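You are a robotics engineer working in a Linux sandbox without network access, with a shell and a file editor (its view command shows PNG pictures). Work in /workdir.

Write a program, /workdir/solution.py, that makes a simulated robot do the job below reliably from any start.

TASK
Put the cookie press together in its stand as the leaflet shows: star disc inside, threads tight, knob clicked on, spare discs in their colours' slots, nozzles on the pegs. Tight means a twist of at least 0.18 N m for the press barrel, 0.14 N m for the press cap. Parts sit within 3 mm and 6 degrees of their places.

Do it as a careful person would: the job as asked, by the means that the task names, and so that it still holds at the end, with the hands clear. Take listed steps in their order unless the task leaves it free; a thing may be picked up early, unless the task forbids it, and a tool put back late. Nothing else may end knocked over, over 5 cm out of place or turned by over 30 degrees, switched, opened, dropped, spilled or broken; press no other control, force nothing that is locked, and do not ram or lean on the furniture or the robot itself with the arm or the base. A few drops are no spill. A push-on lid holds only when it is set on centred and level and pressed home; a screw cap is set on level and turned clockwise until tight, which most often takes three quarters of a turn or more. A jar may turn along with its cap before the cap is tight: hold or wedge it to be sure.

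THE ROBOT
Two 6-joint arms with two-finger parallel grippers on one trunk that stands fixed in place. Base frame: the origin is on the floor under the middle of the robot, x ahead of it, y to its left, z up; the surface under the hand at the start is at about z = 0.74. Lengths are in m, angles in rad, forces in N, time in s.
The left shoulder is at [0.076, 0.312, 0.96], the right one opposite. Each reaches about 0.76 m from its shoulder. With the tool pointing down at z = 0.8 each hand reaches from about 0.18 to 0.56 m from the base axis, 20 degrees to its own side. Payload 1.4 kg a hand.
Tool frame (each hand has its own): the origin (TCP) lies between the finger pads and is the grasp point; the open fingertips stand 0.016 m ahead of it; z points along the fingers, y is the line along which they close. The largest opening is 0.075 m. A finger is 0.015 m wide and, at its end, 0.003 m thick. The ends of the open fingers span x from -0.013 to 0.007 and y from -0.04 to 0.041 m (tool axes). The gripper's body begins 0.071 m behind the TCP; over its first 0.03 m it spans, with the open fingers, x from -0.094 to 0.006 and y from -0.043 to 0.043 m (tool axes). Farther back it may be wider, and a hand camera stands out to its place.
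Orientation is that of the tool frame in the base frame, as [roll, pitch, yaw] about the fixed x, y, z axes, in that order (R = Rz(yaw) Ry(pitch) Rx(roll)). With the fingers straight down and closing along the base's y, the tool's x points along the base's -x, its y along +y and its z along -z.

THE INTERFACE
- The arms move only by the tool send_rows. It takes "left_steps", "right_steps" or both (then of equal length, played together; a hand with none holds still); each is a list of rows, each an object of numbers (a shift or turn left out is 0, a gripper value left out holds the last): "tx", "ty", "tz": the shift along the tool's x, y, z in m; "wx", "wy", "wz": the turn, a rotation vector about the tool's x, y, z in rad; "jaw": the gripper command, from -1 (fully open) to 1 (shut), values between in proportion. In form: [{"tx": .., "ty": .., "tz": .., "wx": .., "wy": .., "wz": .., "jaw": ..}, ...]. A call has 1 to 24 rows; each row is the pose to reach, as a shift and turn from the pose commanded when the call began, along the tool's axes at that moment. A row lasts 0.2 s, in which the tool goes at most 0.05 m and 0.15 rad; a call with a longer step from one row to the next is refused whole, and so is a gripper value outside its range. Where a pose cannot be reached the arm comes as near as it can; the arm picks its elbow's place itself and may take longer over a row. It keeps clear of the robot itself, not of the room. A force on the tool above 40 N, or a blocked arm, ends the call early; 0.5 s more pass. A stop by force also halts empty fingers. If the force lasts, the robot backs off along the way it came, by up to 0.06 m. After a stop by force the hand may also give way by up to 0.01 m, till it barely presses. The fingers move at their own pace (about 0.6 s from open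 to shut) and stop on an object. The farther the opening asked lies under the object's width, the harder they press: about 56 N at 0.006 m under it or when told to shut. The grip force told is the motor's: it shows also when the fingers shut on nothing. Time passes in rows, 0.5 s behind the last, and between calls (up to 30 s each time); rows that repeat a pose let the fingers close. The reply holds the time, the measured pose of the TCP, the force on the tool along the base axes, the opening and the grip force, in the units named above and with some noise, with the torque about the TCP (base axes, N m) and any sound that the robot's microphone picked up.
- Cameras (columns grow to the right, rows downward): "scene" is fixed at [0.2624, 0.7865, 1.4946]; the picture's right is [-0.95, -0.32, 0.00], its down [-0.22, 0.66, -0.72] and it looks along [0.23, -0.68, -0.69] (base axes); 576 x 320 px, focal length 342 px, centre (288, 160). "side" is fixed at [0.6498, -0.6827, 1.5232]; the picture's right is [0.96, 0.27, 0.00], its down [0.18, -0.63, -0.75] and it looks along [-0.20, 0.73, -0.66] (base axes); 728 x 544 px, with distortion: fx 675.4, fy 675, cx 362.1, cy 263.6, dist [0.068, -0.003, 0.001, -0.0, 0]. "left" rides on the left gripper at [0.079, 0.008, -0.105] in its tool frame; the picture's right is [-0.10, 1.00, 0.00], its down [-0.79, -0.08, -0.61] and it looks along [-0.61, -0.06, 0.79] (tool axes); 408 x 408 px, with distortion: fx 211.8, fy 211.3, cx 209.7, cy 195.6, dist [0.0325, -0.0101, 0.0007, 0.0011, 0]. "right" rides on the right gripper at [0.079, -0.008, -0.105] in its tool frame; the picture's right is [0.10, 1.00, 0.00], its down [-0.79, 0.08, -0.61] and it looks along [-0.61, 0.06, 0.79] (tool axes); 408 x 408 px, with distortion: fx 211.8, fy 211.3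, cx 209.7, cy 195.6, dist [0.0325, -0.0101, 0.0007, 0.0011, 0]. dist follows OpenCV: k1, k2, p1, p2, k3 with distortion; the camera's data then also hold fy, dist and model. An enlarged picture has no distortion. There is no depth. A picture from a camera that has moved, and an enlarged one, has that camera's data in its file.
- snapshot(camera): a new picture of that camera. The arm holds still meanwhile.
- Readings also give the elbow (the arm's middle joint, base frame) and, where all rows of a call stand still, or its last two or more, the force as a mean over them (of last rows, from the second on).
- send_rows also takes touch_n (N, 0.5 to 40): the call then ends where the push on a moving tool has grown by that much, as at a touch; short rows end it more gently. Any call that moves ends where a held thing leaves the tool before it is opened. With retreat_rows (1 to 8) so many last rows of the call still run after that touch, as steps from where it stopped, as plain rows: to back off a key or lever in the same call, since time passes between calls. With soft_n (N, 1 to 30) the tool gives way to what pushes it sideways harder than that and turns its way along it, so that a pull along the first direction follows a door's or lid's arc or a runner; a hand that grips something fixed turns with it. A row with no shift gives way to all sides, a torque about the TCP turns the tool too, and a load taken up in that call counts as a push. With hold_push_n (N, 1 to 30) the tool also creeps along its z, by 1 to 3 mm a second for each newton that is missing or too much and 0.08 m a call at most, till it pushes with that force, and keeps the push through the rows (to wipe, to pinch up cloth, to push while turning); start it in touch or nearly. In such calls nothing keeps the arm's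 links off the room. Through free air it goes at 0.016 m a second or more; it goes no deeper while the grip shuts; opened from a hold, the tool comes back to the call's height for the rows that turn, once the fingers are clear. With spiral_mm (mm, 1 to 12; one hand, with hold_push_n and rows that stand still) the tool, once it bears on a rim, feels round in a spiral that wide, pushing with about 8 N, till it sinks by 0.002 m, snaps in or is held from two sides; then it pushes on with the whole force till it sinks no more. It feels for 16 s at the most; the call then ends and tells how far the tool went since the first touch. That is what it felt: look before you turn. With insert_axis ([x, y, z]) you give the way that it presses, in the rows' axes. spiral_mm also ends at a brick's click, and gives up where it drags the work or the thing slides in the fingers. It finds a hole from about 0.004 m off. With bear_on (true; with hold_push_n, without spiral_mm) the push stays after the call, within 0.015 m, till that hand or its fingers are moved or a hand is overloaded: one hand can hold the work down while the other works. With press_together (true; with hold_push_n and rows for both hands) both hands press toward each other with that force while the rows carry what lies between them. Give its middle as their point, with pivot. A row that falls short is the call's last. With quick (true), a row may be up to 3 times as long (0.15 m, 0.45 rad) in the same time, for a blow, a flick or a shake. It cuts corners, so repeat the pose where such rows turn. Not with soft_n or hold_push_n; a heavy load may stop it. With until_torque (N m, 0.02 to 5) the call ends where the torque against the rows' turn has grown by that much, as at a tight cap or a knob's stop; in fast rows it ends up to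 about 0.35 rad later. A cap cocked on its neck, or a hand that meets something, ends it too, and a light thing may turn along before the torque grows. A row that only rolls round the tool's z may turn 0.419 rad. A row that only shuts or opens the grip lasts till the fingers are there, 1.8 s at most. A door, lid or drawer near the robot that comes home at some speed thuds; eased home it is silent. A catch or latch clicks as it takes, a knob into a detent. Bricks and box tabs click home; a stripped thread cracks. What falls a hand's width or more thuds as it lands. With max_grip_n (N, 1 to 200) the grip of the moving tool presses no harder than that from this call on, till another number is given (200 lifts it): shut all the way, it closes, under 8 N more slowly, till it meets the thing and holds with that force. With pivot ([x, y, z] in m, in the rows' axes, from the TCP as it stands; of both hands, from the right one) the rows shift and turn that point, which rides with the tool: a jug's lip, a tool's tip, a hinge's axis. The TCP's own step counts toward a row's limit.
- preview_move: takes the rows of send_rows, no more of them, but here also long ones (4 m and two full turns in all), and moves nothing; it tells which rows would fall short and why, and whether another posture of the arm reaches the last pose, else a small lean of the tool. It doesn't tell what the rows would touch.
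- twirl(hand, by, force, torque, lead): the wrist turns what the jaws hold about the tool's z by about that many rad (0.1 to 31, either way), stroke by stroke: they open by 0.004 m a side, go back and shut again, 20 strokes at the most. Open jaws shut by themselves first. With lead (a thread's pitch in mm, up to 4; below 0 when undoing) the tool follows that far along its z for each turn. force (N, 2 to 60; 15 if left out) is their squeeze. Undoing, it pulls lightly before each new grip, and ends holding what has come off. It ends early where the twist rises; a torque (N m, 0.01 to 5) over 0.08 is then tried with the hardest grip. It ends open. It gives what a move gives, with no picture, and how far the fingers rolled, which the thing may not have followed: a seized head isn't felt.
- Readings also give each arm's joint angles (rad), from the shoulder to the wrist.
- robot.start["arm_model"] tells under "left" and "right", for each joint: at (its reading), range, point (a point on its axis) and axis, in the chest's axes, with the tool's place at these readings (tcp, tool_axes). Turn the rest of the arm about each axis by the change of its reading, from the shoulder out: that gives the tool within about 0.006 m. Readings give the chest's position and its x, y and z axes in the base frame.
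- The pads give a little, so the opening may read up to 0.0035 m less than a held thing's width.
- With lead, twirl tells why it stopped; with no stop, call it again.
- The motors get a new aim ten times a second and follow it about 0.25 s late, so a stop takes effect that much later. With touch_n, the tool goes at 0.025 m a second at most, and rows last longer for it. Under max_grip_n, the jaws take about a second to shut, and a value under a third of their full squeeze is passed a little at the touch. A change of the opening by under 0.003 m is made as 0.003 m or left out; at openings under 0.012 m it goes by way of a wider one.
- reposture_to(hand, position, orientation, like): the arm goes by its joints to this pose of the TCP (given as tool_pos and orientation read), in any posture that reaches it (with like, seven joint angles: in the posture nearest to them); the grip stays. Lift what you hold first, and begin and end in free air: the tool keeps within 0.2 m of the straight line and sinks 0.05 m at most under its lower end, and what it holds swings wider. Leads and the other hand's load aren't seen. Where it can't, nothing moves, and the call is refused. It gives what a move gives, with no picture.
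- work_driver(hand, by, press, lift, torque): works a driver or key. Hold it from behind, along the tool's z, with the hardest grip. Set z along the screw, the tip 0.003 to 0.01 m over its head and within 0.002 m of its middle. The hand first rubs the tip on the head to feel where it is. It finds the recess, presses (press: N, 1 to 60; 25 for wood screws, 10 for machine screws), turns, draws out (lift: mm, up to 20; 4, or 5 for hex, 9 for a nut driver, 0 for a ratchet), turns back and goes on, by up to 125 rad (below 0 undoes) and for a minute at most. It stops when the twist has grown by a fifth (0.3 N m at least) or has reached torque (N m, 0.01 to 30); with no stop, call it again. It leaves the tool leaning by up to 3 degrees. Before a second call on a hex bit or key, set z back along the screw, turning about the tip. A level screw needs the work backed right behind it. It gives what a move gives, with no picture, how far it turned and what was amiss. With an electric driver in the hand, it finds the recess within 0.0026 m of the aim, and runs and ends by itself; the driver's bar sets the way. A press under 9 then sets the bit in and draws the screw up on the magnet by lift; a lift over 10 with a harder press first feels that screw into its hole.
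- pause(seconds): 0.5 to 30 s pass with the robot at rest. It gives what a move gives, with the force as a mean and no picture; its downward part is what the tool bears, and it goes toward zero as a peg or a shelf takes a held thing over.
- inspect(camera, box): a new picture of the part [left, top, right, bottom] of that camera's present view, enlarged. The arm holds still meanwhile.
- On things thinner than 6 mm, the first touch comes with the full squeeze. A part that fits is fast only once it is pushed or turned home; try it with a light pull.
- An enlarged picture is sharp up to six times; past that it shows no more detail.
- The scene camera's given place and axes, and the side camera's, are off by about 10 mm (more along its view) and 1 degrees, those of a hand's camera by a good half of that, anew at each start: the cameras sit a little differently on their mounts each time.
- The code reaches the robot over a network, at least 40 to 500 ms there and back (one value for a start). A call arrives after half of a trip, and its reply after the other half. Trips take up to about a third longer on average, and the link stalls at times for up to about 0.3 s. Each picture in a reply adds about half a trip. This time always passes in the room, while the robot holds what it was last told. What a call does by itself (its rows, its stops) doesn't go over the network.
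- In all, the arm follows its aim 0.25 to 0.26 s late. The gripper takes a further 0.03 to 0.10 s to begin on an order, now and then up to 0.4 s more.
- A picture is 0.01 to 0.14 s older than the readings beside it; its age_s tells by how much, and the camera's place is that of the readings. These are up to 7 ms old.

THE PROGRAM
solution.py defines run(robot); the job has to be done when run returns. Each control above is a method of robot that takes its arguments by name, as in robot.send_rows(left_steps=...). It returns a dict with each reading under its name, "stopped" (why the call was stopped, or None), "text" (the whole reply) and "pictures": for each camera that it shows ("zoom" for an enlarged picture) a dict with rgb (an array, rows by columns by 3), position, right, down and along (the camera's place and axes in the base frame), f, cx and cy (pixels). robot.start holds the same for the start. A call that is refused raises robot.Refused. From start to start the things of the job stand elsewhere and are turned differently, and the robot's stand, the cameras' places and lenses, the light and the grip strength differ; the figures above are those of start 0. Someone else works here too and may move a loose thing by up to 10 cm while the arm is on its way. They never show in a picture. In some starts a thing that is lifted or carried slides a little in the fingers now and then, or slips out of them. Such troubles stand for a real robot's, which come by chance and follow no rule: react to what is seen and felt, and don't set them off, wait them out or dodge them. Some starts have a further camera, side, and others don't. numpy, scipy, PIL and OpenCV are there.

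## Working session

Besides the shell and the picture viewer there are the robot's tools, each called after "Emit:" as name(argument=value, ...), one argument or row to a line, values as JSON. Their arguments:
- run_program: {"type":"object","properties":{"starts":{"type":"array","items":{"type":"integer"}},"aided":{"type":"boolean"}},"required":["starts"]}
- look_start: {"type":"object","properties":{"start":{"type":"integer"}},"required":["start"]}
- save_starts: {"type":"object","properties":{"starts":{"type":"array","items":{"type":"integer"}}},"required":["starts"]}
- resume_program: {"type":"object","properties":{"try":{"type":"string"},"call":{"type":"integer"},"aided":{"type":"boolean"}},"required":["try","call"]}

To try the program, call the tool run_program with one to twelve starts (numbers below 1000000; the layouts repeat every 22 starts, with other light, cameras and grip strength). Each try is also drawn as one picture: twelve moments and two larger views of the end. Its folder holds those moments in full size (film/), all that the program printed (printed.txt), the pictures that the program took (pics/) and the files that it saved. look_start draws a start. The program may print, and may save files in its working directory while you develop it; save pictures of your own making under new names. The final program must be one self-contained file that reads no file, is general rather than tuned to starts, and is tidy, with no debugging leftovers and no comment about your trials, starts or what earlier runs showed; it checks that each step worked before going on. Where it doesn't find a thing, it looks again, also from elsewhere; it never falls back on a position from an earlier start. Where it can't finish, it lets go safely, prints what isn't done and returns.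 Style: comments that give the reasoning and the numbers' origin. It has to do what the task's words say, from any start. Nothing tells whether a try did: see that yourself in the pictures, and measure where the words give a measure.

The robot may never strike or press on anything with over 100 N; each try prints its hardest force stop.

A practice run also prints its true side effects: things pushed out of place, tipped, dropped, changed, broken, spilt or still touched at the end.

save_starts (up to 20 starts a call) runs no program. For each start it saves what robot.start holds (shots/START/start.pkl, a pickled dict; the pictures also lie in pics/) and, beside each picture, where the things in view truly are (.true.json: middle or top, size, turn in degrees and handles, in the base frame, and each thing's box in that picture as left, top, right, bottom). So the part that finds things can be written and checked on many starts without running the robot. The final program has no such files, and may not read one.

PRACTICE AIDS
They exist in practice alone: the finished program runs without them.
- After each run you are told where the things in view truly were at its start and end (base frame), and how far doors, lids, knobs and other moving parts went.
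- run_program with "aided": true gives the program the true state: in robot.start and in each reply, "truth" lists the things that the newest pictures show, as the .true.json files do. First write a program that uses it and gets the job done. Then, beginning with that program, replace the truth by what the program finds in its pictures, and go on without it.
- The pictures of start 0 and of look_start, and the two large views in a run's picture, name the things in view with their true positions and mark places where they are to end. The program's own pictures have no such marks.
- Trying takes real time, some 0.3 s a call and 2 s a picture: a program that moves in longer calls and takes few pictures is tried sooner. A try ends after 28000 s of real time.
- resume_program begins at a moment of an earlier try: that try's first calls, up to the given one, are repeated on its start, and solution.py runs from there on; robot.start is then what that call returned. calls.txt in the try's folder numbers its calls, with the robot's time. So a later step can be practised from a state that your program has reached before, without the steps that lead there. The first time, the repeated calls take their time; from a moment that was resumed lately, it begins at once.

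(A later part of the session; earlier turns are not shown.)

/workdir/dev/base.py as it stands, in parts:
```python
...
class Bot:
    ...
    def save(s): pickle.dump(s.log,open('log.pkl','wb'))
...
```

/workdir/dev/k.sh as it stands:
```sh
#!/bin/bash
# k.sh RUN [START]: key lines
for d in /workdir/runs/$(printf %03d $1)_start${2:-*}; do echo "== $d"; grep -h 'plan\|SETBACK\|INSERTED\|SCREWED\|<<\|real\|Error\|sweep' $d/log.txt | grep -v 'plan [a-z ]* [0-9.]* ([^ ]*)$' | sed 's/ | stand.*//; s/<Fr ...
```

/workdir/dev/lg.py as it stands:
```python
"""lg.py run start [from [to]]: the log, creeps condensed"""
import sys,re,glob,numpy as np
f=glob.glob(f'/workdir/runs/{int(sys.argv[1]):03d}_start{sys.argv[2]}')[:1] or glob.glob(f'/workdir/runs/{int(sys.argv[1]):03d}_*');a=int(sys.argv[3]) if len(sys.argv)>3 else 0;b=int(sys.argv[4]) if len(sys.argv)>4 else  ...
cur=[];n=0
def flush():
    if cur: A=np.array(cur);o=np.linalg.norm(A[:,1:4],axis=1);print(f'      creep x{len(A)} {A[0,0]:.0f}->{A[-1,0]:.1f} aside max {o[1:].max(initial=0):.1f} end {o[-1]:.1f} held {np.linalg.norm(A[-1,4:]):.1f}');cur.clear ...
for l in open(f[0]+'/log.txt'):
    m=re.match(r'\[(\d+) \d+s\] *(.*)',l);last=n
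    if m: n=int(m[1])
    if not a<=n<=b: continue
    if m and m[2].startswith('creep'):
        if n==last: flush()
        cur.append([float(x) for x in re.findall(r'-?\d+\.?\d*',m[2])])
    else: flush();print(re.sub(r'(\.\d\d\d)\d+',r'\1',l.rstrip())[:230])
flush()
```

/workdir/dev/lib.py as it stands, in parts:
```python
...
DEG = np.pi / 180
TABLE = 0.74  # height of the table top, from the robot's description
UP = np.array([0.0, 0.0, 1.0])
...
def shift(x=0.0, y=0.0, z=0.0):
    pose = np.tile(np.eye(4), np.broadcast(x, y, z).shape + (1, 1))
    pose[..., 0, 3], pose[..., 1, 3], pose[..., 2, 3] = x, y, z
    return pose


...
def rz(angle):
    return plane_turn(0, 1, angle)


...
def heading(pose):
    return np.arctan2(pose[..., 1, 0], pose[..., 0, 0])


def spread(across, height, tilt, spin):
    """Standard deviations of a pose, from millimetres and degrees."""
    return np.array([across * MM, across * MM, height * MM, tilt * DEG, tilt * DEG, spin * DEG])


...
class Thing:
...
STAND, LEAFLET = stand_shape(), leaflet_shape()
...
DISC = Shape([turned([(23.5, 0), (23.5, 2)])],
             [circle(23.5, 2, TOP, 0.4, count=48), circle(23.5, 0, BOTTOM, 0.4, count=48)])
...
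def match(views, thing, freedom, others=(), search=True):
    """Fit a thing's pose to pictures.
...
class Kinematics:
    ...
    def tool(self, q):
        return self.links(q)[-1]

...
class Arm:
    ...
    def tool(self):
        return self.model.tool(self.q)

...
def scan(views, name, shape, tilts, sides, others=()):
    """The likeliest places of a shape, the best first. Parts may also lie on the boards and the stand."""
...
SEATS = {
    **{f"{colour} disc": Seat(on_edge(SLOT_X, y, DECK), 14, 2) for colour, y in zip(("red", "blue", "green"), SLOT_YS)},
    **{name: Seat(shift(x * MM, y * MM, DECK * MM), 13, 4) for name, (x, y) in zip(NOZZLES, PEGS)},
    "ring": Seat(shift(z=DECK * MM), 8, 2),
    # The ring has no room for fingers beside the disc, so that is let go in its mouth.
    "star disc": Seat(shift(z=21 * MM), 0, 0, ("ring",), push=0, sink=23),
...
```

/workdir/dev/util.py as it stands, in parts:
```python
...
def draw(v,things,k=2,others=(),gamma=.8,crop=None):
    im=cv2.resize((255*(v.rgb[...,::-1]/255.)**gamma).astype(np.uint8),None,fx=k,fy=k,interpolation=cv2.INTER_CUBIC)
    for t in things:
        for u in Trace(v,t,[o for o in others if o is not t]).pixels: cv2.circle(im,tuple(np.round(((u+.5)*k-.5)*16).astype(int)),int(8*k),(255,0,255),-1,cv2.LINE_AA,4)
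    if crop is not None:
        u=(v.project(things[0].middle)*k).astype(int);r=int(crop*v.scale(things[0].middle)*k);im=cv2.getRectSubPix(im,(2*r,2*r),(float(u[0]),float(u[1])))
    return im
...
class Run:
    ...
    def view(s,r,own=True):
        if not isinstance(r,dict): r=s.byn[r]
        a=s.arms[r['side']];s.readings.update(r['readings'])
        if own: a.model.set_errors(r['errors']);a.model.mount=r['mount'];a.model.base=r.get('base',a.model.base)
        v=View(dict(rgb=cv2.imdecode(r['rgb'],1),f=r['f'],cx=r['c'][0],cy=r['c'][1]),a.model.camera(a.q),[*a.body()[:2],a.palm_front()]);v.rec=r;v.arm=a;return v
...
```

```bash
cd /workdir; W=170 bash dev/k.sh 33 | grep -v 'INSERTED [a-z]* nozzle' | uniq -f1 | awk '/SETBACK survey/{n++; if(n>1) next} /^==/{n=0} {print}'
```

```text
== /workdir/runs/033_start44
[108] plan red disc 0.2711 R2/180 (0.53,0.18,t90)
[155] INSERTED red disc [-2.5 -1.8 0.1 -0. -0. 0.1] heart [0.529, 0.174, 0.782] y25 t90
[155] SETBACK red disc the red disc does not sit right [ 2200 in run>,  2164 in fit>]
[201] INSERTED red disc [-2.4 -1.6 -0. -0.3 -0.1 0.5] heart [0.529, 0.174, 0.782] y25 t90
[202] plan blue disc 1.9866 R47/-67 L2/180 (0.54,0.15,t90)
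[221] plan blue disc 1.3887 L2/180 (0.54,0.15,t90)
[279] INSERTED blue disc [ 0.6 0.9 0.4 -0.1 -0.1 -0.2] flower [0.547, 0.146, 0.782] y25 t90
[280] plan green disc 0.2614 R2/180 (0.55,0.12,t90)
[340] INSERTED green disc [ 3.2 1.9 -0.4 -0.1 -0. 0.1] bar disc [0.563, 0.117, 0.781] y-155 t90
[340] SETBACK green disc the green disc does not sit right [ 2200 in run>,  2164 in fit>]
[385] plan green disc 0.1617 L2/180 (0.55,0.12,t90)
[437] INSERTED green disc [-0.2 0.3 -0.1 -0.1 -0. -0.2] bar disc [0.559, 0.116, 0.781] y-155 t90
[438] plan first nozzle 0.0322 L25/15 (0.42,0.06,t0)
[499] plan second nozzle 0.0385 L25/15 (0.37,0.04,t0)
[558] plan third nozzle 0.029 L25/15 (0.37,0.10,t0)
[605] plan ring 0.0326 L58/15 (0.46,0.11,t0)
[661] INSERTED ring [-0.7 -0.4 -0.1 0. 0.1 0.2] ring [0.465, 0.108, 0.768] y145 t0
[662] plan star disc 1.7445 R47/30 (0.46,0.11,t0)
[681] plan star disc 1.6866 L47/0 (0.46,0.11,t0)
[722] real 1182 in calls 843 cpu 128 MB 483
== /workdir/runs/033_start45
[105] plan red disc 0.9068 R47/-52 (0.62,-0.03,t90)
[129] SETBACK red disc the right arm does not reach [ 2155 in fit>,  2122 in insert>,  1906 in line_up>,  1214 in go>]
[199] INSERTED red disc [-0.1 3.6 -0. -0. -0.2 0.7] heart [0.615, -0.03, 0.782] y85 t90
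[199] SETBACK red disc the red disc does not sit right [ 2200 in run>,  2164 in fit>]
[245] plan red disc 1.1959 L47/-38 (0.62,-0.03,t90)
[309] INSERTED red disc [ 0.1 2. -0.7 0.1 1.3 -1.1] heart [0.615, -0.032, 0.781] y85 t90
[310] plan blue disc 0.7967 R47/-52 (0.58,-0.03,t90)
[369] INSERTED blue disc [ 0.1 -3.2 -0.2 0.1 0.8 -0.9] flower [0.582, -0.035, 0.781] y84 t90
[369] SETBACK blue disc the blue disc does not sit right [ 2200 in run>,  2164 in fit>]
[415] plan blue disc 0.8045 R47/-52 (0.59,-0.03,t90)
[466] INSERTED blue disc [ 0.4 2.1 -0.3 0. 0.2 0.5] flower [0.581, -0.029, 0.781] y86 t90
[467] plan green disc 0.2834 R2/180 (0.55,-0.02,t90)
[519] INSERTED green disc [ 0. 1.3 0.3 -0. -0.6 -0.8] bar disc [0.548, -0.027, 0.781] y-94 t90
[520] plan first nozzle 0.1048 L25/22 (0.57,0.12,t0)
[568] plan second nozzle 0.0992 L25/22 (0.58,0.17,t0)
[572] SETBACK second nozzle the second nozzle is not where it should be [ 1831 in take>,  1827 in seize>,  1811 in close_on>,  1737 in spot>]
[610] plan second nozzle 0.1003 L25/22 (0.58,0.17,t0)
[659] plan third nozzle 0.1577 L25/30 (0.63,0.14,t0)
[726] plan ring 0.3407 L58/30 (0.59,0.06,t0)
[772] INSERTED ring [-0. 0.8 -0.2 -0.2 0.2 -0.2] ring [0.588, 0.057, 0.768] y26 t0
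[773] plan star disc 1.7739 R47/45 (0.59,0.06,t0)
[820] INSERTED star disc [ 0.3 -0.3 -0.2 -0.8 -0.2 -0. ] star disc [0.589, 0.056, 0.762] y163 t0
[829] plan barrel 1.6773 L48/120 R48/52 (0.59,0.06,t0)
[848] plan barrel 1.495 R48/52 (0.59,0.06,t0)
[869] SETBACK survey no free way for the right arm [ 1232 in park_both>,  1227 in park>,  1216 in go>,  1223 in go_to_any>]
[881] real 1591 in calls 1220 cpu 157 MB 528
== /workdir/runs/033_start47
[117] plan red disc 1.5131 R47/-30 (0.60,0.11,t90)
[179] INSERTED red disc [-1.8 1.6 -0.1 0.4 -0.2 -0.2] heart [0.592, 0.11, 0.782] y153 t90
[180] plan blue disc 1.4587 R47/-45 (0.58,0.08,t90)
[232] INSERTED blue disc [ 0.6 -0.1 -0.1 -0.2 0.1 -1. ] flower [0.58, 0.079, 0.781] y152 t90
[233] plan green disc 1.1819 R47/-52 (0.57,0.05,t90)
[280] INSERTED green disc [-0.5 0.3 -0.2 0.3 -0.1 -0.2] bar disc [0.563, 0.05, 0.781] y153 t90
[281] plan first nozzle 0.0342 L25/15 (0.44,0.13,t0)
[331] plan second nozzle 0.0744 L25/15 (0.40,0.15,t0)
[385] plan third nozzle 2.3982 L25/142 R25/52 (0.44,0.18,t0)
[405] plan third nozzle 1.8749 R25/52 (0.44,0.18,t0)
[426] SETBACK survey no free way for the right arm [ 1232 in park_both>,  1227 in park>,  1216 in go>,  1223 in go_to_any>]
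[438] real 945 in calls 508 cpu 187 MB 486
== /workdir/runs/033_start49
[106] plan red disc 0.0562 R2/180 (0.41,-0.08,t90)
[159] INSERTED red disc [-1. -0.6 -0.6 -0.1 -0. 0.4] heart [0.404, -0.072, 0.781] y-163 t90
[160] plan blue disc 0.0768 R2/180 (0.40,-0.05,t90)
[212] INSERTED blue disc [3.7 0.9 0.1 0.2 0. 0.3] flower [0.4, -0.039, 0.781] y-163 t90
[212] SETBACK blue disc the blue disc does not sit right [ 2200 in run>,  2164 in fit>]
[258] plan blue disc 0.046 R2/180 (0.40,-0.05,t90)
[305] INSERTED blue disc [-3.6 -1.7 0. 0.2 0.1 -0.1] flower [0.392, -0.042, 0.781] y-164 t90
[305] SETBACK blue disc the blue disc does not sit right [ 2200 in run>,  2164 in fit>]
[350] plan blue disc 0.0519 R2/180 (0.40,-0.05,t90)
[403] INSERTED blue disc [-1.9 -0.8 0.4 0.2 0.1 -0.4] flower [0.394, -0.041, 0.782] y-164 t90
[404] plan green disc 0.078 R2/180 (0.39,-0.01,t90)
[451] INSERTED green disc [ 4. 0.3 0.5 0. 0. -0.1] bar disc [0.39, -0.008, 0.781] y17 t90
[451] SETBACK green disc the green disc does not sit right [ 2200 in run>,  2164 in fit>]
[496] plan green disc 0.0498 R2/180 (0.39,-0.01,t90)
[546] INSERTED green disc [1.5 0.1 0.7 0.3 0.1 0.2] bar disc [0.388, -0.008, 0.782] y17 t90
[547] plan first nozzle 0.1306 L25/22 (0.54,0.02,t0)
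[601] plan second nozzle 0.1786 L25/30 (0.58,0.03,t0)
[659] plan third nozzle 2.0357 L25/142 R25/38 (0.58,-0.03,t0)
[677] plan third nozzle 3.0911 (0.27,-0.22,t106) R25/-120 L25/45 (0.58,-0.03,t0)
[697] plan third nozzle 1.4996 R25/-120 L25/45 (0.58,-0.03,t0)
[716] plan third nozzle 1.4565 L25/45 (0.58,-0.03,t0)
[743]    << send_rows heard: thud | stopped in row 9 (right hand): the held thing left the tool; the commanded pose is now the measured one
[743] SETBACK survey the right arm was stopped: stopped in row 9 (right hand): the held thing left the tool; the commanded pose is now the measured one [ 1216 in go>,  12
[782] plan third nozzle 1.5426 L25/-105 R25/45 (0.58,-0.03,t0)
[802] plan third nozzle 1.4684 R25/45 (0.58,-0.03,t0)
[865] plan ring 0.1974 L58/22 (0.49,-0.02,t0)
[913] INSERTED ring [-0.2 -0.2 0.2 0.2 0.3 -0.1] ring [0.48, -0.015, 0.768] y76 t0
[914] plan star disc 0.3768 R47/0 (0.49,-0.02,t0)
[962] INSERTED star disc [ 0.8 1.3 -0.1 -0.2 0.5 0. ] star disc [0.481, -0.014, 0.762] y-104 t0
[963] plan barrel 1.5887 L48/-105 R48/38 (0.49,-0.02,t0)
[983] plan barrel 1.4621 R48/38 (0.49,-0.02,t0)
[1038] INSERTED barrel [ 0.9 0.2 6.4 -0.2 0.1 -0. ] barrel [0.481, -0.015, 0.811] y169 t0
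[1038] sweep 0.6397 right 29 15.1203
[1227] SCREWED barrel [-0.1 0.1 0.5 -0. 0.1 0. ] barrel [0.48, -0.015, 0.805] y160 t0
[1228] plan plunger 0.1331 R9/22 (0.49,-0.02,t0)
[1304] INSERTED plunger [ 0.1 0.1 0.8 -0. 0.1 0. ] plunger [0.48, -0.015, 0.819] y-141 t0
[1305] plan cap 0.6181 L58/30 (0.49,-0.02,t0)
[1369] INSERTED cap [-0.4 -0.1 6.5 -0.3 0.4 0. ] cap [0.48, -0.015, 0.85] y-47 t0
[1369] sweep 0.6485 right 29 15.1203
[1554] SCREWED cap [-0.1 0.1 1. -0.6 0.2 -0. ] cap [0.48, -0.015, 0.844] y-54 t0
[1555] plan knob 0.1352 R38/30 (0.49,-0.02,t0)
[1607]    << send_rows heard: snap
[1615] INSERTED knob [ 0.1 -0.2 -0.9 -0.4 2.3 0. ] knob [0.48, -0.015, 0.877] y101 t0
[1653] real 2882 in calls 2448 cpu 224 MB 583
== /workdir/runs/033_start50
[104] plan red disc 0.2901 L2/180 (0.53,0.24,t90)
[184] INSERTED red disc [ 1.3 -3.8 -0.2 -0.1 0.4 -0.4] heart [0.518, 0.244, 0.781] y104 t90
[184] SETBACK red disc the red disc does not sit right [ 2200 in run>,  2164 in fit>]
[229] plan red disc 0.1407 L2/180 (0.53,0.24,t90)
[288] INSERTED red disc [-0.8 3.1 0.2 -0. 0.1 -0. ] heart [0.515, 0.251, 0.782] y104 t90
[288] SETBACK red disc the red disc does not sit right [ 2200 in run>,  2164 in fit>]
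[333] plan red disc 0.1749 L2/180 (0.53,0.24,t90)
[390] INSERTED red disc [-0.9 3.6 0.3 -0.1 0.4 -0.3] heart [0.515, 0.252, 0.782] y104 t90
[390] SETBACK red disc the red disc does not sit right [ 2200 in run>,  2164 in fit>]
[435] plan red disc 0.4323 L47/-67 (0.53,0.24,t90)
[501] INSERTED red disc [-0.5 1. 0.2 0.2 -0.7 0.4] heart [0.515, 0.249, 0.781] y104 t90
[502] plan blue disc 1.5554 R47/-75 L2/180 (0.56,0.25,t90)
[522] plan blue disc 1.3896 L2/180 (0.56,0.25,t90)
[565] real 966 in calls 584 cpu 145 MB 492
== /workdir/runs/033_start51
[104] plan red disc 0.61 R47/-67 (0.42,0.13,t90)
[149] INSERTED red disc [-2.6 1.4 0.1 -0. 0. -0.5] heart [0.426, 0.122, 0.782] y142 t90
[150] plan blue disc 1.1607 R47/-60 (0.44,0.15,t90)
[216] INSERTED blue disc [-0.5 0.5 -0.4 -0. 0. -1. ] flower [0.449, 0.147, 0.781] y142 t90
[217] plan green disc 1.4762 R47/-52 (0.46,0.18,t90)
[279] INSERTED green disc [-0.1 -0.3 -0.4 0.5 -0.4 0.4] bar disc [0.469, 0.172, 0.781] y143 t90
[280] plan first nozzle 0.1302 L25/22 (0.58,0.08,t0)
[336] plan second nozzle 0.2081 L25/38 (0.61,0.05,t0)
[390] plan third nozzle 1.5437 L25/-128 R25/45 (0.57,0.03,t0)
[409] plan third nozzle 1.4362 R25/45 (0.57,0.03,t0)
[410]    << send_rows stopped in row 10 (left hand): the held thing left the tool; the commanded pose is now the measured one
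[410] SETBACK third nozzle the left arm was stopped: stopped in row 10 (left hand): the held thing left the tool; the commanded pose is now the measured one [ 1216 in go>
[449] plan third nozzle 3.001 R25/8 (0.32,0.01,t0) L25/30 (0.57,0.03,t0)
[452] SETBACK third nozzle the third nozzle is not where it should be [ 2107 in bring>,  1848 in pass_over>,  1745 in check_load>,  1737 in spot>]
[490] plan third nozzle 1.8554 L25/-112 R25/52 (0.57,0.03,t0)
[507] plan third nozzle 1.4802 R25/38 (0.57,0.03,t0)
[528] SETBACK survey no free way for the right arm [ 1232 in park_both>,  1227 in park>,  1216 in go>,  1223 in go_to_any>]
[540] real 937 in calls 553 cpu 150 MB 493
== /workdir/runs/033_start57
[106] plan red disc 0.1728 R2/180 (0.55,0.02,t90)
[154] INSERTED red disc [-1. -2.5 -0.5 -0.6 -1. -0.3] heart [0.543, 0.022, 0.781] y-120 t90
[155] plan blue disc 1.8527 R47/-45 (0.52,0.04,t90)
[212] INSERTED blue disc [-0.8 -1.8 0. 0.1 0.2 1. ] flower [0.514, 0.04, 0.781] y61 t90
[213] plan green disc 0.1584 R2/180 (0.49,0.05,t90)
[281] INSERTED green disc [-0.7 1. 0.7 -1. -1.8 -0.3] bar disc [0.486, 0.059, 0.782] y-119 t92
[282] plan first nozzle 0.0936 L25/22 (0.57,0.18,t0)
[331] plan second nozzle 0.1299 L25/30 (0.60,0.21,t0)
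[393] plan third nozzle 2.7948 L25/-105 R25/45 (0.38,0.19,t0) L25/30 (0.63,0.17,t0)
[415] plan third nozzle 3.0446 (0.33,0.01,t106) R25/-120 L25/45 (0.63,0.17,t0)
[430] plan third nozzle 1.4845 R25/-120 L25/45 (0.63,0.17,t0)
[449] plan third nozzle 1.439 L25/45 (0.63,0.17,t0)
[470] SETBACK survey no free way for the right arm [ 1232 in park_both>,  1227 in park>,  1216 in go>,  1223 in go_to_any>]
[482] real 951 in calls 511 cpu 184 MB 464
== /workdir/runs/033_start58
[65] SETBACK survey the stand is not to be seen [ 2194 in run>,  2051 in take_stock>,  1373 in run>,  1363 in first_sight>]
[206] real 477 in calls 205 cpu 104 MB 365
```

View /workdir/runs/033_start51/film.png

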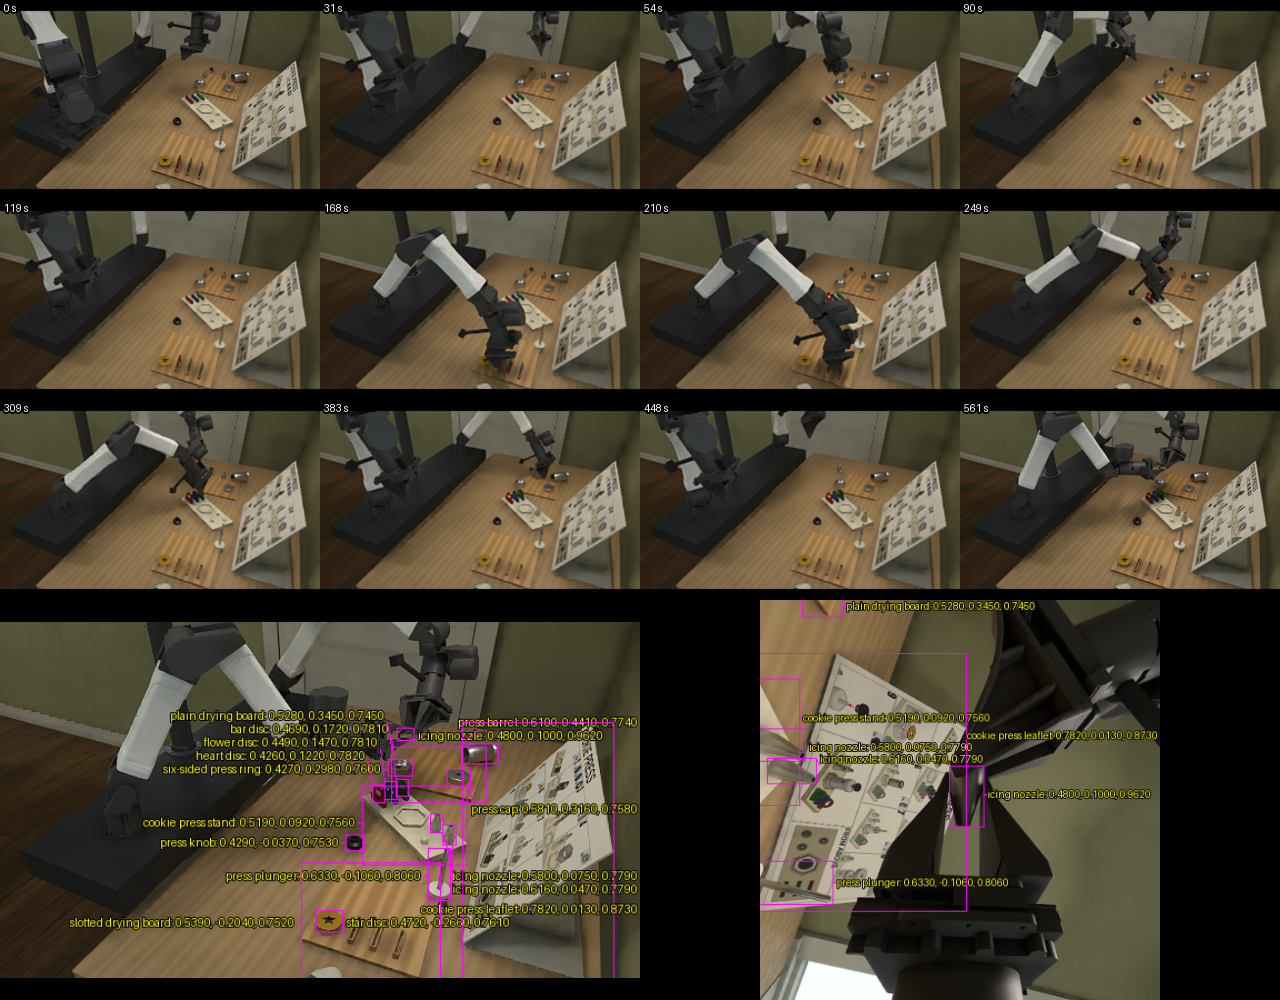

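```bash
cd /workdir; python3 dev/lg.py 33 58 0 70 | cut -c1-150; python3 dev/lg.py 33 51 389 412; python3 dev/lg.py 33 49 715 745;  python3 dev/lg.py 33 45 120 130
```

```text
[1 0s] mount left 0.782 [ 2.3 2.5 0.6 0.2 0.1 -0.2]
[4 3s] mount right 0.767 [ 1.8 4.5 -7.2 -0.1 -0.1 0.1]
[15 10s] first sight 0.901 381 [470.8 201.7 749.6] -161.67
[17 19s] sight left 0.827 408 [ 2.1 0.8 0.4 -0. -0.1 0.1]
[19 25s] sight left 0.914 392 [-0.3 -2.8 -0.2 0.2 -0.1 0.3]
[21 30s] sight left 0.829 406 [ 0. 1.7 0.8 -0.1 -0.2 0.1]
[23 32s] sight left 0.797 381 [-0.4 -2.8 1.6 -0.2 -0. -0.1]
[25 37s] sight left 0.903 356 [-1.3 -0.4 -0.6 0.1 0.3 -0. ]
[27 41s] sight left 0.878 395 [-0.8 1.8 -0. 0. 0.2 0.2]
[30 49s] sight left 0.923 361 [ 0.8 -1.2 0.6 -0.4 -0.2 -0.3]
[32 53s] sight left 0.933 378 [-0.8 0.2 -0.1 0.1 0.4 -0.1]
[34 57s] sight left 0.901 393 [-0.2 -1.6 0.3 -0.1 0.2 -0.1]
[37 66s] sight left 0.844 408 [ 0.1 2.5 -0.7 0.2 0.2 0.2]
[37 66s] misfits [1.4 1.9 1.6 1.8 2.1 1.9 2.6 2.2 1.1 1. 1.9] [ 0. 0. 3.1 0.4 -0.3 -0. 0. -0.1 0.6 -2.9 -1.4 2. 0.2 -0.3 0.8 0.4 -0.4 -0.1 -0.2 0.2 0.
[65 96s] SETBACK survey the stand is not to be seen [<FrameSummary file solution.py, line 2194 in run>, <FrameSummary file solution.py, line 2051 in t
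[389 414s] spot second nozzle 2 0.789 74 [-0.2 -0.7 -0.7 0.5 0.7 0. ]
[389 414s] INSERTED second nozzle [-0. -0.5 -0.3 0.5 0.5 -0. ] nozzle [0.439, 0.514, 0.75] y167 t106 | nozzle [0.58, 0.075, 0.779] y-89 t0 | nozzle [0.616, 0.047, 0.779] y81 t0 | stand [0.519, 0.092, 0.756] y142 t0
[390 416s] CHECKPOINT third nozzle
[390 416s] plan third nozzle 1.543 L25/-128 R25/45 (0.57,0.03,t0)
[393 425s] spot third nozzle 1 0.798 66 [-4.1 3.2 1.5 -0.1 -0. -1.1]
      creep x5 14->0.6 aside max 2.2 end 1.3 held 0.0
[398 428s] spot third nozzle 1 0.824 66 [ 0.1 -0. 0.1 -0. 0. 0.2]
      creep x8 26->0.3 aside max 1.6 end 0.8 held 0.0
[407 436s] gripped 0.024 0.025 11.0
[409 438s] spot third nozzle 1 0.824 53 [ 0.8 0.6 0.1 -0.1 -0.2 -0.7]
[409 438s] plan third nozzle 1.436 R25/45 (0.57,0.03,t0)
[410 442s]    << send_rows stopped in row 10 (left hand): the held thing left the tool; the commanded pose is now the measured one
[410 442s] SETBACK third nozzle the left arm was stopped: stopped in row 10 (left hand): the held thing left the tool; the commanded pose is now the measured one [<FrameSummary file solution.py, line 1216 in go>, <FrameSummary fil
[716 892s] spot third nozzle 1 0.950 35 [ 0.2 -0.9 -0.1 1. -0.1 0.4]
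[716 892s] plan third nozzle 1.456 L25/45 (0.58,-0.03,t0)
[719 900s] spot third nozzle 1 0.912 35 [ 0.4 0.3 0.1 0.1 -0. -0. ]
[721 905s] spot third nozzle 1 0.815 39 [ 2.4 0.2 1.2 -1.4 -0.3 -0.1]
      creep x5 16->0.4 aside max 5.4 end 0.5 held 0.0
[726 910s] spot third nozzle 1 0.795 39 [ 0.2 -0.2 0.2 -0.2 -0. -0. ]
      creep x8 26->-0.5 aside max 1.1 end 0.4 held 0.0
[735 920s] gripped 0.024 0.025 13.1
[743 936s]    << send_rows heard: thud | stopped in row 9 (right hand): the held thing left the tool; the commanded pose is now the measured one
[743 936s] SETBACK survey the right arm was stopped: stopped in row 9 (right hand): the held thing left the tool; the commanded pose is now the measured one [<FrameSummary file solution.py, line 1216 in go>, <FrameSummary file sol
[121 223s] gripped 0.045 0.047 20.0
[123 225s] spot red disc 1 0.966 60 [-1.4 -0.1 -1.3 -0. 0. 0.5]
[123 225s] plan red disc 0.441 (0.62,-0.03,t90)
[126 234s] spot stand 1 0.838 195 [-0.7 -0.9 0.8 0. 0.2 -0.1]
[127 234s] spot stand 1 0.894 151 [2. 1.6 0.2 0. 0.3 0. ]
[129 234s] spot red disc 2 0.900 108 [-1.3 -0.1 0.4 -0.3 -1. 1.3]
[129 234s] askew [ 2.9 0.4 -34.1 0.1 1.6 -1.4] [0. 0. 0.] heart [0.612, -0.035, 0.816] y87 t89
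[129 234s] SETBACK red disc the right arm does not reach [<FrameSummary file solution.py, line 2155 in fit>, <FrameSummary file solution.py, line 2122 in insert>, <FrameSummary file solution.py, line 1906 in line_up>, <FrameSummar
```

```bash
cd /workdir/dev; cat > t31.py <<'E'
from pt import *
r=Run((33,58));recs=[v for v in r.views if v['side']=='right' and v['n']>10][:3];ims=[]
for rec in recs:
    v=r.view(rec);o=[];best=None
    for guess in scan([v],'stand',STAND,(0,),1)[:30]:
        fr=np.c_[np.diag(spread(6,6,3,4)),np.r_[.05*(v.eye-guess.middle),0,0,0]]
        f=match([v],match([v],guess,fr).thing,spread(3,3,2,1));o.append((round(f.score,2),f.count,(f.thing.middle*1000).round(),round(heading(f.thing.pose)/DEG)))
        if best is None or f.score>best.score and f.count>200: best=f
    print(sorted(o,key=lambda x:-x[0])[:3]);ims.append(draw(v,[best.thing,Thing('s',STAND,shift(.471,.2,TABLE)@rz(-161*DEG))],1))
cv2.imwrite('m.png',cv2.resize(np.vstack([i[:730,:1400] for i in ims]),None,fx=.55,fy=.55,interpolation=cv2.INTER_AREA))
E
python3 t31.py; grep -h misfits ../runs/03[123]*/log.txt | sed 's/.*\] \[/[/' | cut -c1-100; grep -l pan ../shots/*/pics/*.true.json ../shots/*/*.true.json 2>/dev/null | head -3
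```

```text
[(np.float64(0.32), 388, array([ 516., -266.,  755.]), 84), (np.float64(0.32), 265, array([ 815., -128.,  744.]), 96), (np.float64(0.31), 388, array([ 516., -266.,  755.]), 84)]
[(np.float64(0.33), 409, array([568., -83., 755.]), -101), (np.float64(0.32), 409, array([567., -84., 757.]), -102), (np.float64(0.32), 317, array([811., 201., 728.]), -91)]
[(np.float64(0.32), 404, array([ 528., -272.,  757.]), 85), (np.float64(0.31), 403, array([ 522., -274.,  765.]), 89), (np.float64(0.29), 405, array([ 515., -275.,  776.]), 87)]
[ 0. -0. 5.8 0.1 -0.4 0. -0. 0.5 0.6 -1.1 -1. -1.5 0.2 0.1 0.7 0.3 0.1 -0.7 -0.1 0.4 0.3 0.8]
[ 1.6 -4.3 3.5 -0.2 -0.8 -0.1 -0.7 0.7 0.2 -0.4 -3.2 4.4 0.3 0.3 0.4 0.2 0.4 0.3 -0. 0.3 -0.3 -0.3]
[ 0. 0. 0.4 -0. -0.8 -0. -0. 0.6 0.4 0.3 1.3 -2.5 0.1 -0.1 0.7 0.2 0. 0.6 0. 0.1 -0. -0.7]
[-3.2 1.6 1.2 -0.2 -0.7 0.1 0.5 0.3 -0. -1.7 1.5 3.1 0.3 0.3 0.5 0.2 0.3 0. -0. 0.2 0.7 -0. ]
[ 0. 0. -0.3 -0.1 -0.2 0. 0. -0.3 0.6 1.3 -0.1 -0.1 -0. -0. 0.8 0.4 1.1 -0.1 -0.2 -0.1 0.6 0.1]
[-6.9 0.6 0.9 -0.4 -0.6 0. 0.4 0.3 -0.3 -1.3 0.5 -1.9 0.3 0.2 0.5 0.3 0.2 0.3 0. -0.1 -0.3 -0.4]
[ 0. -0. 3.9 0.3 -0.7 -0. 0. 0.6 -0. -4.8 -0.5 4.7 0.2 0.1 0.5 0.4 -0.2 0.2 -0. -0. -0.3 -0.3]
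[11.1 -2.2 -0.1 -0.5 -0.8 -0. -0.4 0.4 0.4 2.6 1.5 1.7 0.3 0. 0.7 0.3 0.5 0.2 0. -0.5 -0.4 -0.2]
[ 0. 0. 3.5 0.2 0.2 0. -0. -0.4 0.2 -4.2 -1.3 0.8 0.3 -0.2 0.4 0.2 -0.3 -0.6 -0. 0.6 0.1 0.7]
[ 9.2 -0.7 -0.8 0.1 -1. -0.1 -0.6 0.9 0.2 2.5 1.7 1.9 0.5 0.3 0.6 -0.2 0.3 0.3 -0. -0.3 0.2 -0.3]
[ 0. 0. -2.7 0.5 -0.8 -0. 0. 0.2 0.2 3.2 -1. 0. 0.2 0.2 0.8 0.4 0.5 -0.5 0. 0.2 0. 0.6]
[-4.7 -1.1 -2.4 -0. -1. -0. -0.1 0.3 0.3 0.5 -0.3 2.1 0.4 -0.1 0.5 0.4 0.4 0.3 -0. -0. 0.4 -0.3]
[ 0. 0. -0.4 -0.1 -1.1 0. -0. 0.6 0.6 3.4 -0.8 4.1 0.2 0.4 0.9 0.5 0.3 -0.3 -0.3 0. 0.5 0.3]
[ 1.9 -0.2 -6.2 -0.4 -1. -0. -0.4 0.3 0.1 4.7 -0.8 -6.9 0.3 0. 0.4 0.6 0.5 -0.2 -0.1 -0.1 0.2 0.1]
[ 0. 0. -2.3 0.4 -0.6 0. -0. 0.1 0.4 3.1 -0.9 -0.5 0.2 0.1 0.9 0.2 1. 0.4 -0.3 0.1 0.1 -0.5]
[-4.7 0.2 -1.2 -0.1 -0.9 -0. -0. 0.3 0.4 0.5 -0.3 1.4 0.3 -0.1 0.5 0.5 -0.2 -0. -0.1 -0.2 -0.1 0.1]
[ 0. 0. 5.4 -0. -0.6 -0. -0. 1. 0.3 -1.2 -1. -2.7 0.1 -0.1 0.8 0.3 0.7 0.5 -0.6 0.2 -0.2 -0.6]
[ 2.6 -2.8 0.8 -0.2 -0.9 -0.1 -0.7 0.6 0.1 -0.1 -3.2 4.3 0.4 0.1 0.6 0.3 0.7 0.1 0. 0.2 0. -0. ]
[ 0. 0. -1.5 0.1 -0.9 0. 0. 0.6 -0.2 0.8 1.2 -1.9 0.2 0.1 0.9 0.2 -0.2 0.1 -0.2 0.2 -0.2 -0.1]
[-3. 1.4 1.4 -0.2 -0.9 0. 0.4 0.2 0.3 -1.7 1.5 2.8 0.4 0.1 0.4 0.4 0.7 0. -0.1 -0.2 -0.1 0. ]
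[ 0. -0. 1.1 0.2 -0.8 -0. 0. 0.6 -0.3 -4.3 -0.5 5. 0.3 0.2 0.5 0.4 1.4 0. -0.3 -0.1 0.7 -0.1]
[ 9.5 -2.2 0.7 -0.1 -0.9 -0.1 -0.5 0.6 0.4 2.6 1.4 1.6 0.1 0.3 0.7 0.6 0.7 -0.2 -0.7 0.7 -0.1 0.2]
[ 0. 0. 5. 0.2 0.2 0. -0. -0.2 0.1 -4.3 -1.4 0.3 0.2 -0.2 0.5 0.3 0.1 -0. 0. 0.5 0.6 -0. ]
[ 8.8 -0.2 0.4 0.2 -1.6 -0.1 -0.6 1.6 0. 2.6 1.5 1.9 0.3 0.1 0.5 0.4 0.4 -0.1 0.1 -0.2 0.2 0.1]
[ 0. 0. 0.3 0.2 -0.6 0. -0. 0.3 0.3 2. 1.9 -1.8 0.2 -0.2 0.6 0.2 -0.3 -0.2 -0.2 0.6 -0.6 0.3]
[ 1.2 -1.3 1.8 -0.2 -0.8 0. 0.1 0.3 0.6 0.9 -0.6 6. 0.4 0.1 0.8 0.3 1. 0. -0.1 -0.3 0.1 0.1]
[ 0. 0. 2.3 0.1 -0.2 -0. -0. 0.4 -0.4 -1.5 -0.6 -1.4 0.2 -0.1 0.5 0.3 0.3 0.4 -0.2 0.3 -0.5 -0.5]
[ 3.3 1.4 1.4 -0.2 -0.9 -0. -0. 0.5 0.6 0.7 0.9 -2.4 0.5 -0.1 0.7 0.3 0.2 0.1 -0.2 -0.3 -0.1 -0.1]
[ 0. 0. 3.1 0.4 -0.3 -0. 0. -0.1 0.6 -2.9 -1.4 2. 0.2 -0.3 0.8 0.4 -0.4 -0.1 -0.2 0.2 0.2 0. ]
```

View /workdir/dev/m.png

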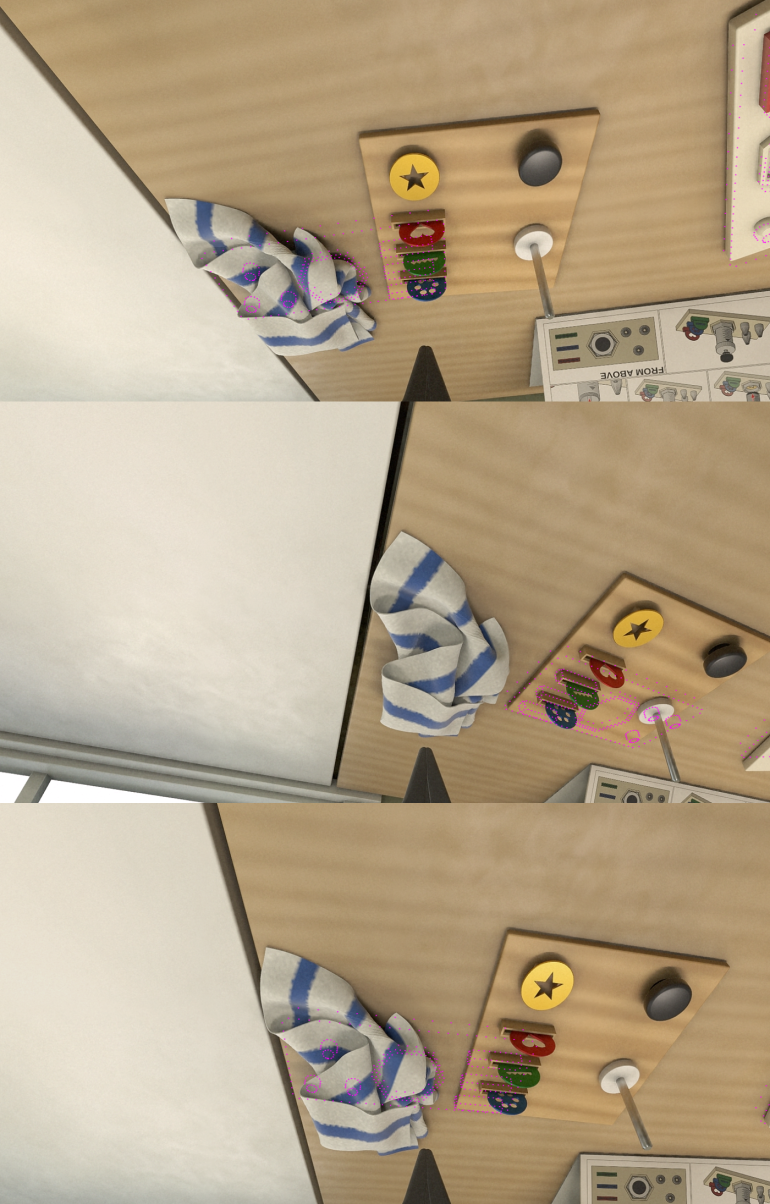

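```bash
cd /workdir/dev; cat > t32.py <<'E'
from pt import *
import re
np.set_printoptions(precision=1,suppress=True,linewidth=220)
for key in eval(sys.argv[1]):
    r=Run(key);txt=open(r.dir+'/log.txt').read();cp=r.extra['cp'];st=[t[2] for t in cp[min(cp)]['things'] if t[0]=='stand'][0];ax=st[:3,0]
    for m in re.finditer(r'\[(\d+) \d+s\] INSERTED (red|blue|green) disc \[([^\]]*)\]',txt):
        n=int(m[1]);name=m[2]+' disc';fin=np.array(m[3].split(),float)[:3]@ax
        rec=[v for v in r.views if v['n']<n and v['held'] and v['held'][0]==name][-1]
        if n-rec['n']>45: continue
        st=[t[2] for t in cp[max(k for k in cp if k<n)]['things'] if t[0]=='stand'][0]
        a=r.view(rec).arm;goal=Thing(name,DISC,st@SEATS[name].pose).middle;o=[];w=rec['width']
        for i,nm,k,rep in r.log:
            if rec['n']<i<n and nm!='inspect':
                r.readings.update(rep);d=(Thing(name,DISC,a.tool@rec['held'][1]).middle-goal)*1000
                o.append(('R' if nm=='reposture_to' else '')+f'{d@ax:.1f}/{d[2]:.0f}')
                if a.width>w+.003: break
        print(key[1],name[:3],f'w{w*1000:.0f}',*o[-9:],'=> %.1f'%fin)
E
python3 t32.py "[(33,s) for s in (44,45,49,50,51)]"
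```

```text
44 red w1 0.5/10 -1.5/4 -0.6/2 -0.1/-0 -0.5/0 -0.4/-0 -0.1/1 R0.1/1 -0.0/1 => -3.0
44 blu w2 -0.9/4 -0.4/3 -0.4/2 -0.8/-1 -1.1/-1 -0.8/-2 -0.4/-0 R-0.6/0 -0.5/0 => 0.9
44 gre w1 1.4/5 1.2/3 1.4/3 0.2/1 0.9/0 0.5/-1 1.8/1 R1.4/1 1.3/1 => 3.7
44 gre w1 -0.3/8 -0.3/6 0.7/3 -0.7/-1 -0.5/-1 -0.6/-2 0.3/0 R0.2/0 0.2/0 => -0.1
45 red w46 0.5/5 -0.7/3 0.3/2 0.1/0 0.1/0 -0.4/-1 0.5/0 R0.8/1 -4.1/2 => -3.6
45 red w46 -0.2/9 -0.5/4 -0.1/2 1.8/1 0.3/-0 0.1/-1 0.2/0 R0.5/0 0.7/0 => -2.0
45 blu w46 0.3/6 0.5/3 0.3/0 0.6/-1 0.5/-1 0.8/-2 1.2/-1 R1.2/-1 1.2/-1 => 3.2
45 blu w46 -0.5/4 -1.3/2 -0.1/2 -0.5/-1 0.4/-1 0.3/-1 -0.5/-0 R-0.3/-0 -0.5/-0 => -2.1
45 gre w1 -0.0/8 -0.3/4 -0.0/1 0.2/-0 0.1/-0 -0.3/-1 1.5/0 R1.2/-0 1.2/-0 => -1.3
49 red w1 0.9/9 0.9/5 0.0/2 1.2/-1 1.2/-1 1.5/-1 1.5/-0 R1.4/0 1.4/0 => 1.1
49 blu w1 -1.0/9 0.7/5 0.0/3 1.5/-1 1.3/-1 1.6/-1 1.1/0 R1.4/0 1.3/0 => -3.8
49 blu w1 0.2/8 -0.4/5 -0.1/2 0.7/-0 0.7/-0 0.7/-1 1.4/0 R1.2/0 1.1/0 => 3.9
49 blu w1 0.4/7 -0.4/5 -0.3/2 1.0/-0 0.8/-0 0.8/-1 0.8/1 R0.7/1 0.7/1 => 2.0
49 gre w1 -0.1/7 0.3/5 0.6/2 0.6/-0 0.2/-0 0.9/-1 0.7/1 R0.9/1 0.9/1 => -3.9
49 gre w1 -0.0/9 0.7/5 -0.4/3 0.8/-0 0.8/-0 1.4/-1 1.2/0 R0.8/1 0.8/1 => -1.5
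50 red w2 0.6/5 1.7/3 -0.0/1 0.8/1 0.9/0 0.8/-0 0.8/0 R0.6/0 0.4/0 => -4.0
50 red w2 0.9/6 0.2/4 0.7/1 0.2/0 0.2/0 0.6/-0 0.0/2 R0.2/1 -0.0/1 => 3.2
50 red w2 -0.5/7 -0.6/5 0.4/2 -0.1/0 -0.0/0 -0.1/0 -0.2/2 R-0.7/2 -0.8/2 => 3.7
50 red w46 0.8/8 -0.2/5 0.7/2 -0.0/-0 0.1/-0 0.1/-0 -0.3/0 R-0.4/0 -0.3/0 => 1.1
51 red w46 0.3/9 0.8/5 0.0/3 -0.2/-0 0.1/-0 0.3/-1 0.1/1 R-0.3/2 -0.4/2 => 2.9
51 blu w46 -0.3/4 0.7/4 0.5/2 0.5/-2 0.7/-2 0.2/-3 -0.5/-1 R-0.7/-1 -0.8/-1 => 0.7
51 gre w46 0.5/11 -0.6/7 0.4/2 0.7/-1 0.6/-1 1.2/-2 0.2/-1 R0.4/-1 0.6/-1 => -0.1
```

```bash
cd /workdir/dev; cat > t33.py <<'E'
from pt import *
import re
np.set_printoptions(precision=1,suppress=True,linewidth=220);D=[]
for key in eval(sys.argv[1]):
    r=Run(key);txt=open(r.dir+'/log.txt').read();cp=r.extra['cp']
    grips=[int(x) for x in re.findall(r'\[(\d+) \d+s\] gripped',txt)];L={i:rep for i,nm,k,rep in r.log}
    for m in re.finditer(r'\[(\d+) \d+s\] INSERTED (red|blue|green) disc \[([^\]]*)\]',txt):
        n=int(m[1]);name=m[2]+' disc';c=max(k for k in cp if k<n);st=[t[2] for t in cp[c]['things'] if t[0]=='stand'][0];ax=st[:3,0];fin=np.array(m[3].split(),float)[:3]@ax
        G=[g for g in grips if c<g<n]
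        if not G: continue
        down=-UP;prev=None
        for g in G:
            a=r.view([v for v in r.views if v['n']<g][-1]).arm;r.readings.update(L[g])
            if prev: down=prev.tool[:3,:3]@down
            down=a.tool[:3,:3].T@down;prev=a
        rec=[v for v in r.views if v['n']<n and v['held'] and v['held'][0]==name][-1]
        a=r.view(rec).arm;goal=Thing(name,DISC,st@SEATS[name].pose).middle;w=rec['width']
        for i,nm,k,rep in r.log:
            if rec['n']<i<n and nm!='inspect':
                r.readings.update(rep)
                if a.width>w+.003: break
                d=(Thing(name,DISC,a.tool@rec['held'][1]).middle-goal)@ax*1000;dn=a.tool[:3,:3]@down
        D.append((key[1],w*1000,len(G),np.degrees(np.arctan2(dn@ax,-dn[2])),d,fin,fin-d,'rbg'.index(name[0])))
D=np.array(D);np.save('/tmp/D.npy',D)
for N in range(6,50): z=np.mean(D[:,6]*np.exp(1j*N*np.radians(D[:,3])));print(N,f'{abs(z):.1f}',end=' | ')
N=16;D[:,0]=(D[:,3]+180/N)%(360/N)-180/N;print();print(D[D[:,0].argsort()])
E
python3 t33.py "[(33,s) for s in (44,45,47,49,50,51,57)]+[(32,22),(32,24)]"
```

```text
6 0.7 | 7 0.7 | 8 0.6 | 9 0.6 | 10 0.6 | 11 0.8 | 12 0.9 | 13 0.9 | 14 0.7 | 15 0.5 | 16 0.4 | 17 0.3 | 18 0.2 | 19 0.4 | 20 0.5 | 21 0.5 | 22 0.5 | 23 0.7 | 24 0.7 | 25 0.6 | 26 0.5 | 27 0.6 | 28 0.7 | 29 0.6 | 30 0.6 | 31 0.5 | 32 0.5 | 33 0.5 | 34 0.4 | 35 0.2 | 36 0.2 | 37 0.3 | 38 0.2 | 39 0.0 | 40 0.3 | 41 0.5 | 42 0.6 | 43 0.6 | 44 0.5 | 45 0.4 | 46 0.5 | 47 0.6 | 48 0.6 | 49 0.5 | 
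[[ -10.4    1.2    2.  -167.9    0.2   -1.1   -1.3    1. ]
 [ -10.1    1.6    2.  -167.6   -0.6    0.9    1.6    1. ]
 [  -9.2   46.1    1.    -9.2    0.5   -2.    -2.5    0. ]
 [  -9.     1.2    1.    58.5   -0.3   -1.6   -1.2    2. ]
 [  -8.7    1.2    1.    58.8    2.2    1.5   -0.7    0. ]
 [  -6.4    1.3    1.   -28.9    1.1   -0.5   -1.6    2. ]
 [  -6.1    1.3    1.    38.9    0.1   -3.    -3.1    0. ]
 [  -3.9    1.4    1.   -48.9    1.2   -1.3   -2.5    2. ]
 [  -3.     1.6    1.    42.     0.6   -4.    -4.6    0. ]
 [  -2.8    1.3    1.    19.7   -1.     1.1    2.1    2. ]
 [  -2.2    1.4    1.    -2.2    1.2    3.9    2.7    1. ]
 [  -1.9    1.4    1.    -1.9    0.7    2.     1.3    1. ]
 [  -1.1    1.4    1.    -1.1    0.8   -1.5   -2.3    2. ]
 [  -0.5   46.     1.    -0.5   -1.    -2.3   -1.3    0. ]
 [  -0.4    1.3    1.    -0.4    0.2   -0.1   -0.3    2. ]
 [  -0.3   45.8    1.    -0.3    1.5    2.     0.5    1. ]
 [  -0.3   45.8    1.    -0.3    0.2    0.6    0.4    1. ]
 [  -0.3   45.8    1.    -0.3    0.9   -0.6   -1.5    2. ]
 [  -0.1   45.8    1.    -0.1   -0.3    2.9    3.2    0. ]
 [  -0.1   45.6    1.    -0.1    1.2    3.2    2.     1. ]
 [   0.3   45.8    1.     0.3    0.4   -0.1   -0.5    2. ]
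 [   0.5   45.8    1.     0.5   -0.7    0.7    1.4    1. ]
 [   0.9    1.6    1.     0.9    0.2    3.2    3.     0. ]
 [   1.     1.6    1.     1.    -0.7    3.7    4.4    0. ]
 [   1.9   46.     1.     1.9   -0.4    1.1    1.5    0. ]
 [   3.4    1.4    1.   -19.1    1.4    1.1   -0.3    0. ]
 [   3.7    1.4    1.   -18.8    0.9   -3.9   -4.8    2. ]
 [   4.6    1.4    1.   -17.9    1.4   -3.8   -5.2    1. ]
 [   6.     1.3    1.    28.5   -1.7   -1.     0.8    1. ]
 [   6.1    1.6    1.   -38.9    0.5    2.7    2.2    0. ]
 [   7.2    1.6    1.    29.7   -0.8   -1.7   -0.9    0. ]
 [   7.4    1.3    1.    52.4    1.4    3.7    2.3    2. ]
 [  10.2   45.8    1.    10.2   -0.3   -2.1   -1.8    1. ]]
```

```bash
cd /workdir/dev; cat > t34.py <<'E'
from pt import *
import re
for key in eval(sys.argv[1]):
    r=Run(key);S={};st=None
    for i,nm,k,rep in r.log:
        for t in rep.get('truth') or []:
            if 'stand' in t['name']: st=t
            if 'disc' in t['name'] and 'star' not in t['name'] and st:
                ax=np.array([np.cos(st['yaw']*DEG),np.sin(st['yaw']*DEG),0]);u=np.subtract(t['centre'],st['centre'])@ax*1000-88
                L=S.setdefault(t['name'],[]);ins=abs(t['centre'][2]-.7815)<.001 and abs(u)<6
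                if ins and (not L or L[-1] is None or abs(L[-1][1]-u)>.6): L.append((rep['t'],u))
                if not ins and L and L[-1] is not None: L.append(None)
    for n,L in S.items(): print(key[1],n[:4],*['|' if x is None else f'{x[0]:.0f}s:{x[1]:.1f}' for x in L[:14]])
print([t for t in rep.get('truth') or r.start['truth'] if 'heart' in t['name']])
E
python3 t34.py "[(33,s) for s in (44,45,47,49,50)]"
```

```text
44 hear 224s:-0.8 230s:-3.0
44 flow 360s:0.1 365s:1.5
44 bar  426s:-0.8 427s:0.6 432s:3.7 | 525s:-0.3
45 hear 306s:-0.0 312s:-4.0 | 444s:0.0 450s:-2.0
45 flow 518s:3.3 616s:4.3 | 646s:0.3 652s:-2.6
45 bar  717s:-0.3 724s:-2.3
47 hear 273s:-0.6 278s:-2.4 335s:-0.6
47 flow 327s:-1.2 328s:-0.3 332s:0.5
47 bar  376s:-0.5
49 hear 238s:1.3
49 flow 297s:0.9 300s:1.6 302s:-4.5 | 408s:0.9 412s:1.8 414s:4.0 | 521s:0.9 527s:1.8
49 bar  576s:0.1 579s:1.1 581s:-4.0 | 687s:0.1 690s:1.1 692s:-2.1
50 hear 228s:2.0 234s:-4.6 | 322s:0.7 | 327s:2.9 392s:-0.2 | 416s:-0.2 | 421s:3.9 484s:0.5 | 515s:-0.2
50 flow
50 bar 
[{'name': 'heart disc', 'centre': [0.515, 0.249, 0.781], 'size': [0.047, 0.047, 0.002], 'yaw': 104.0, 'tilt': 90, 'foot_top_z': [0.748, 0.814]}]
```

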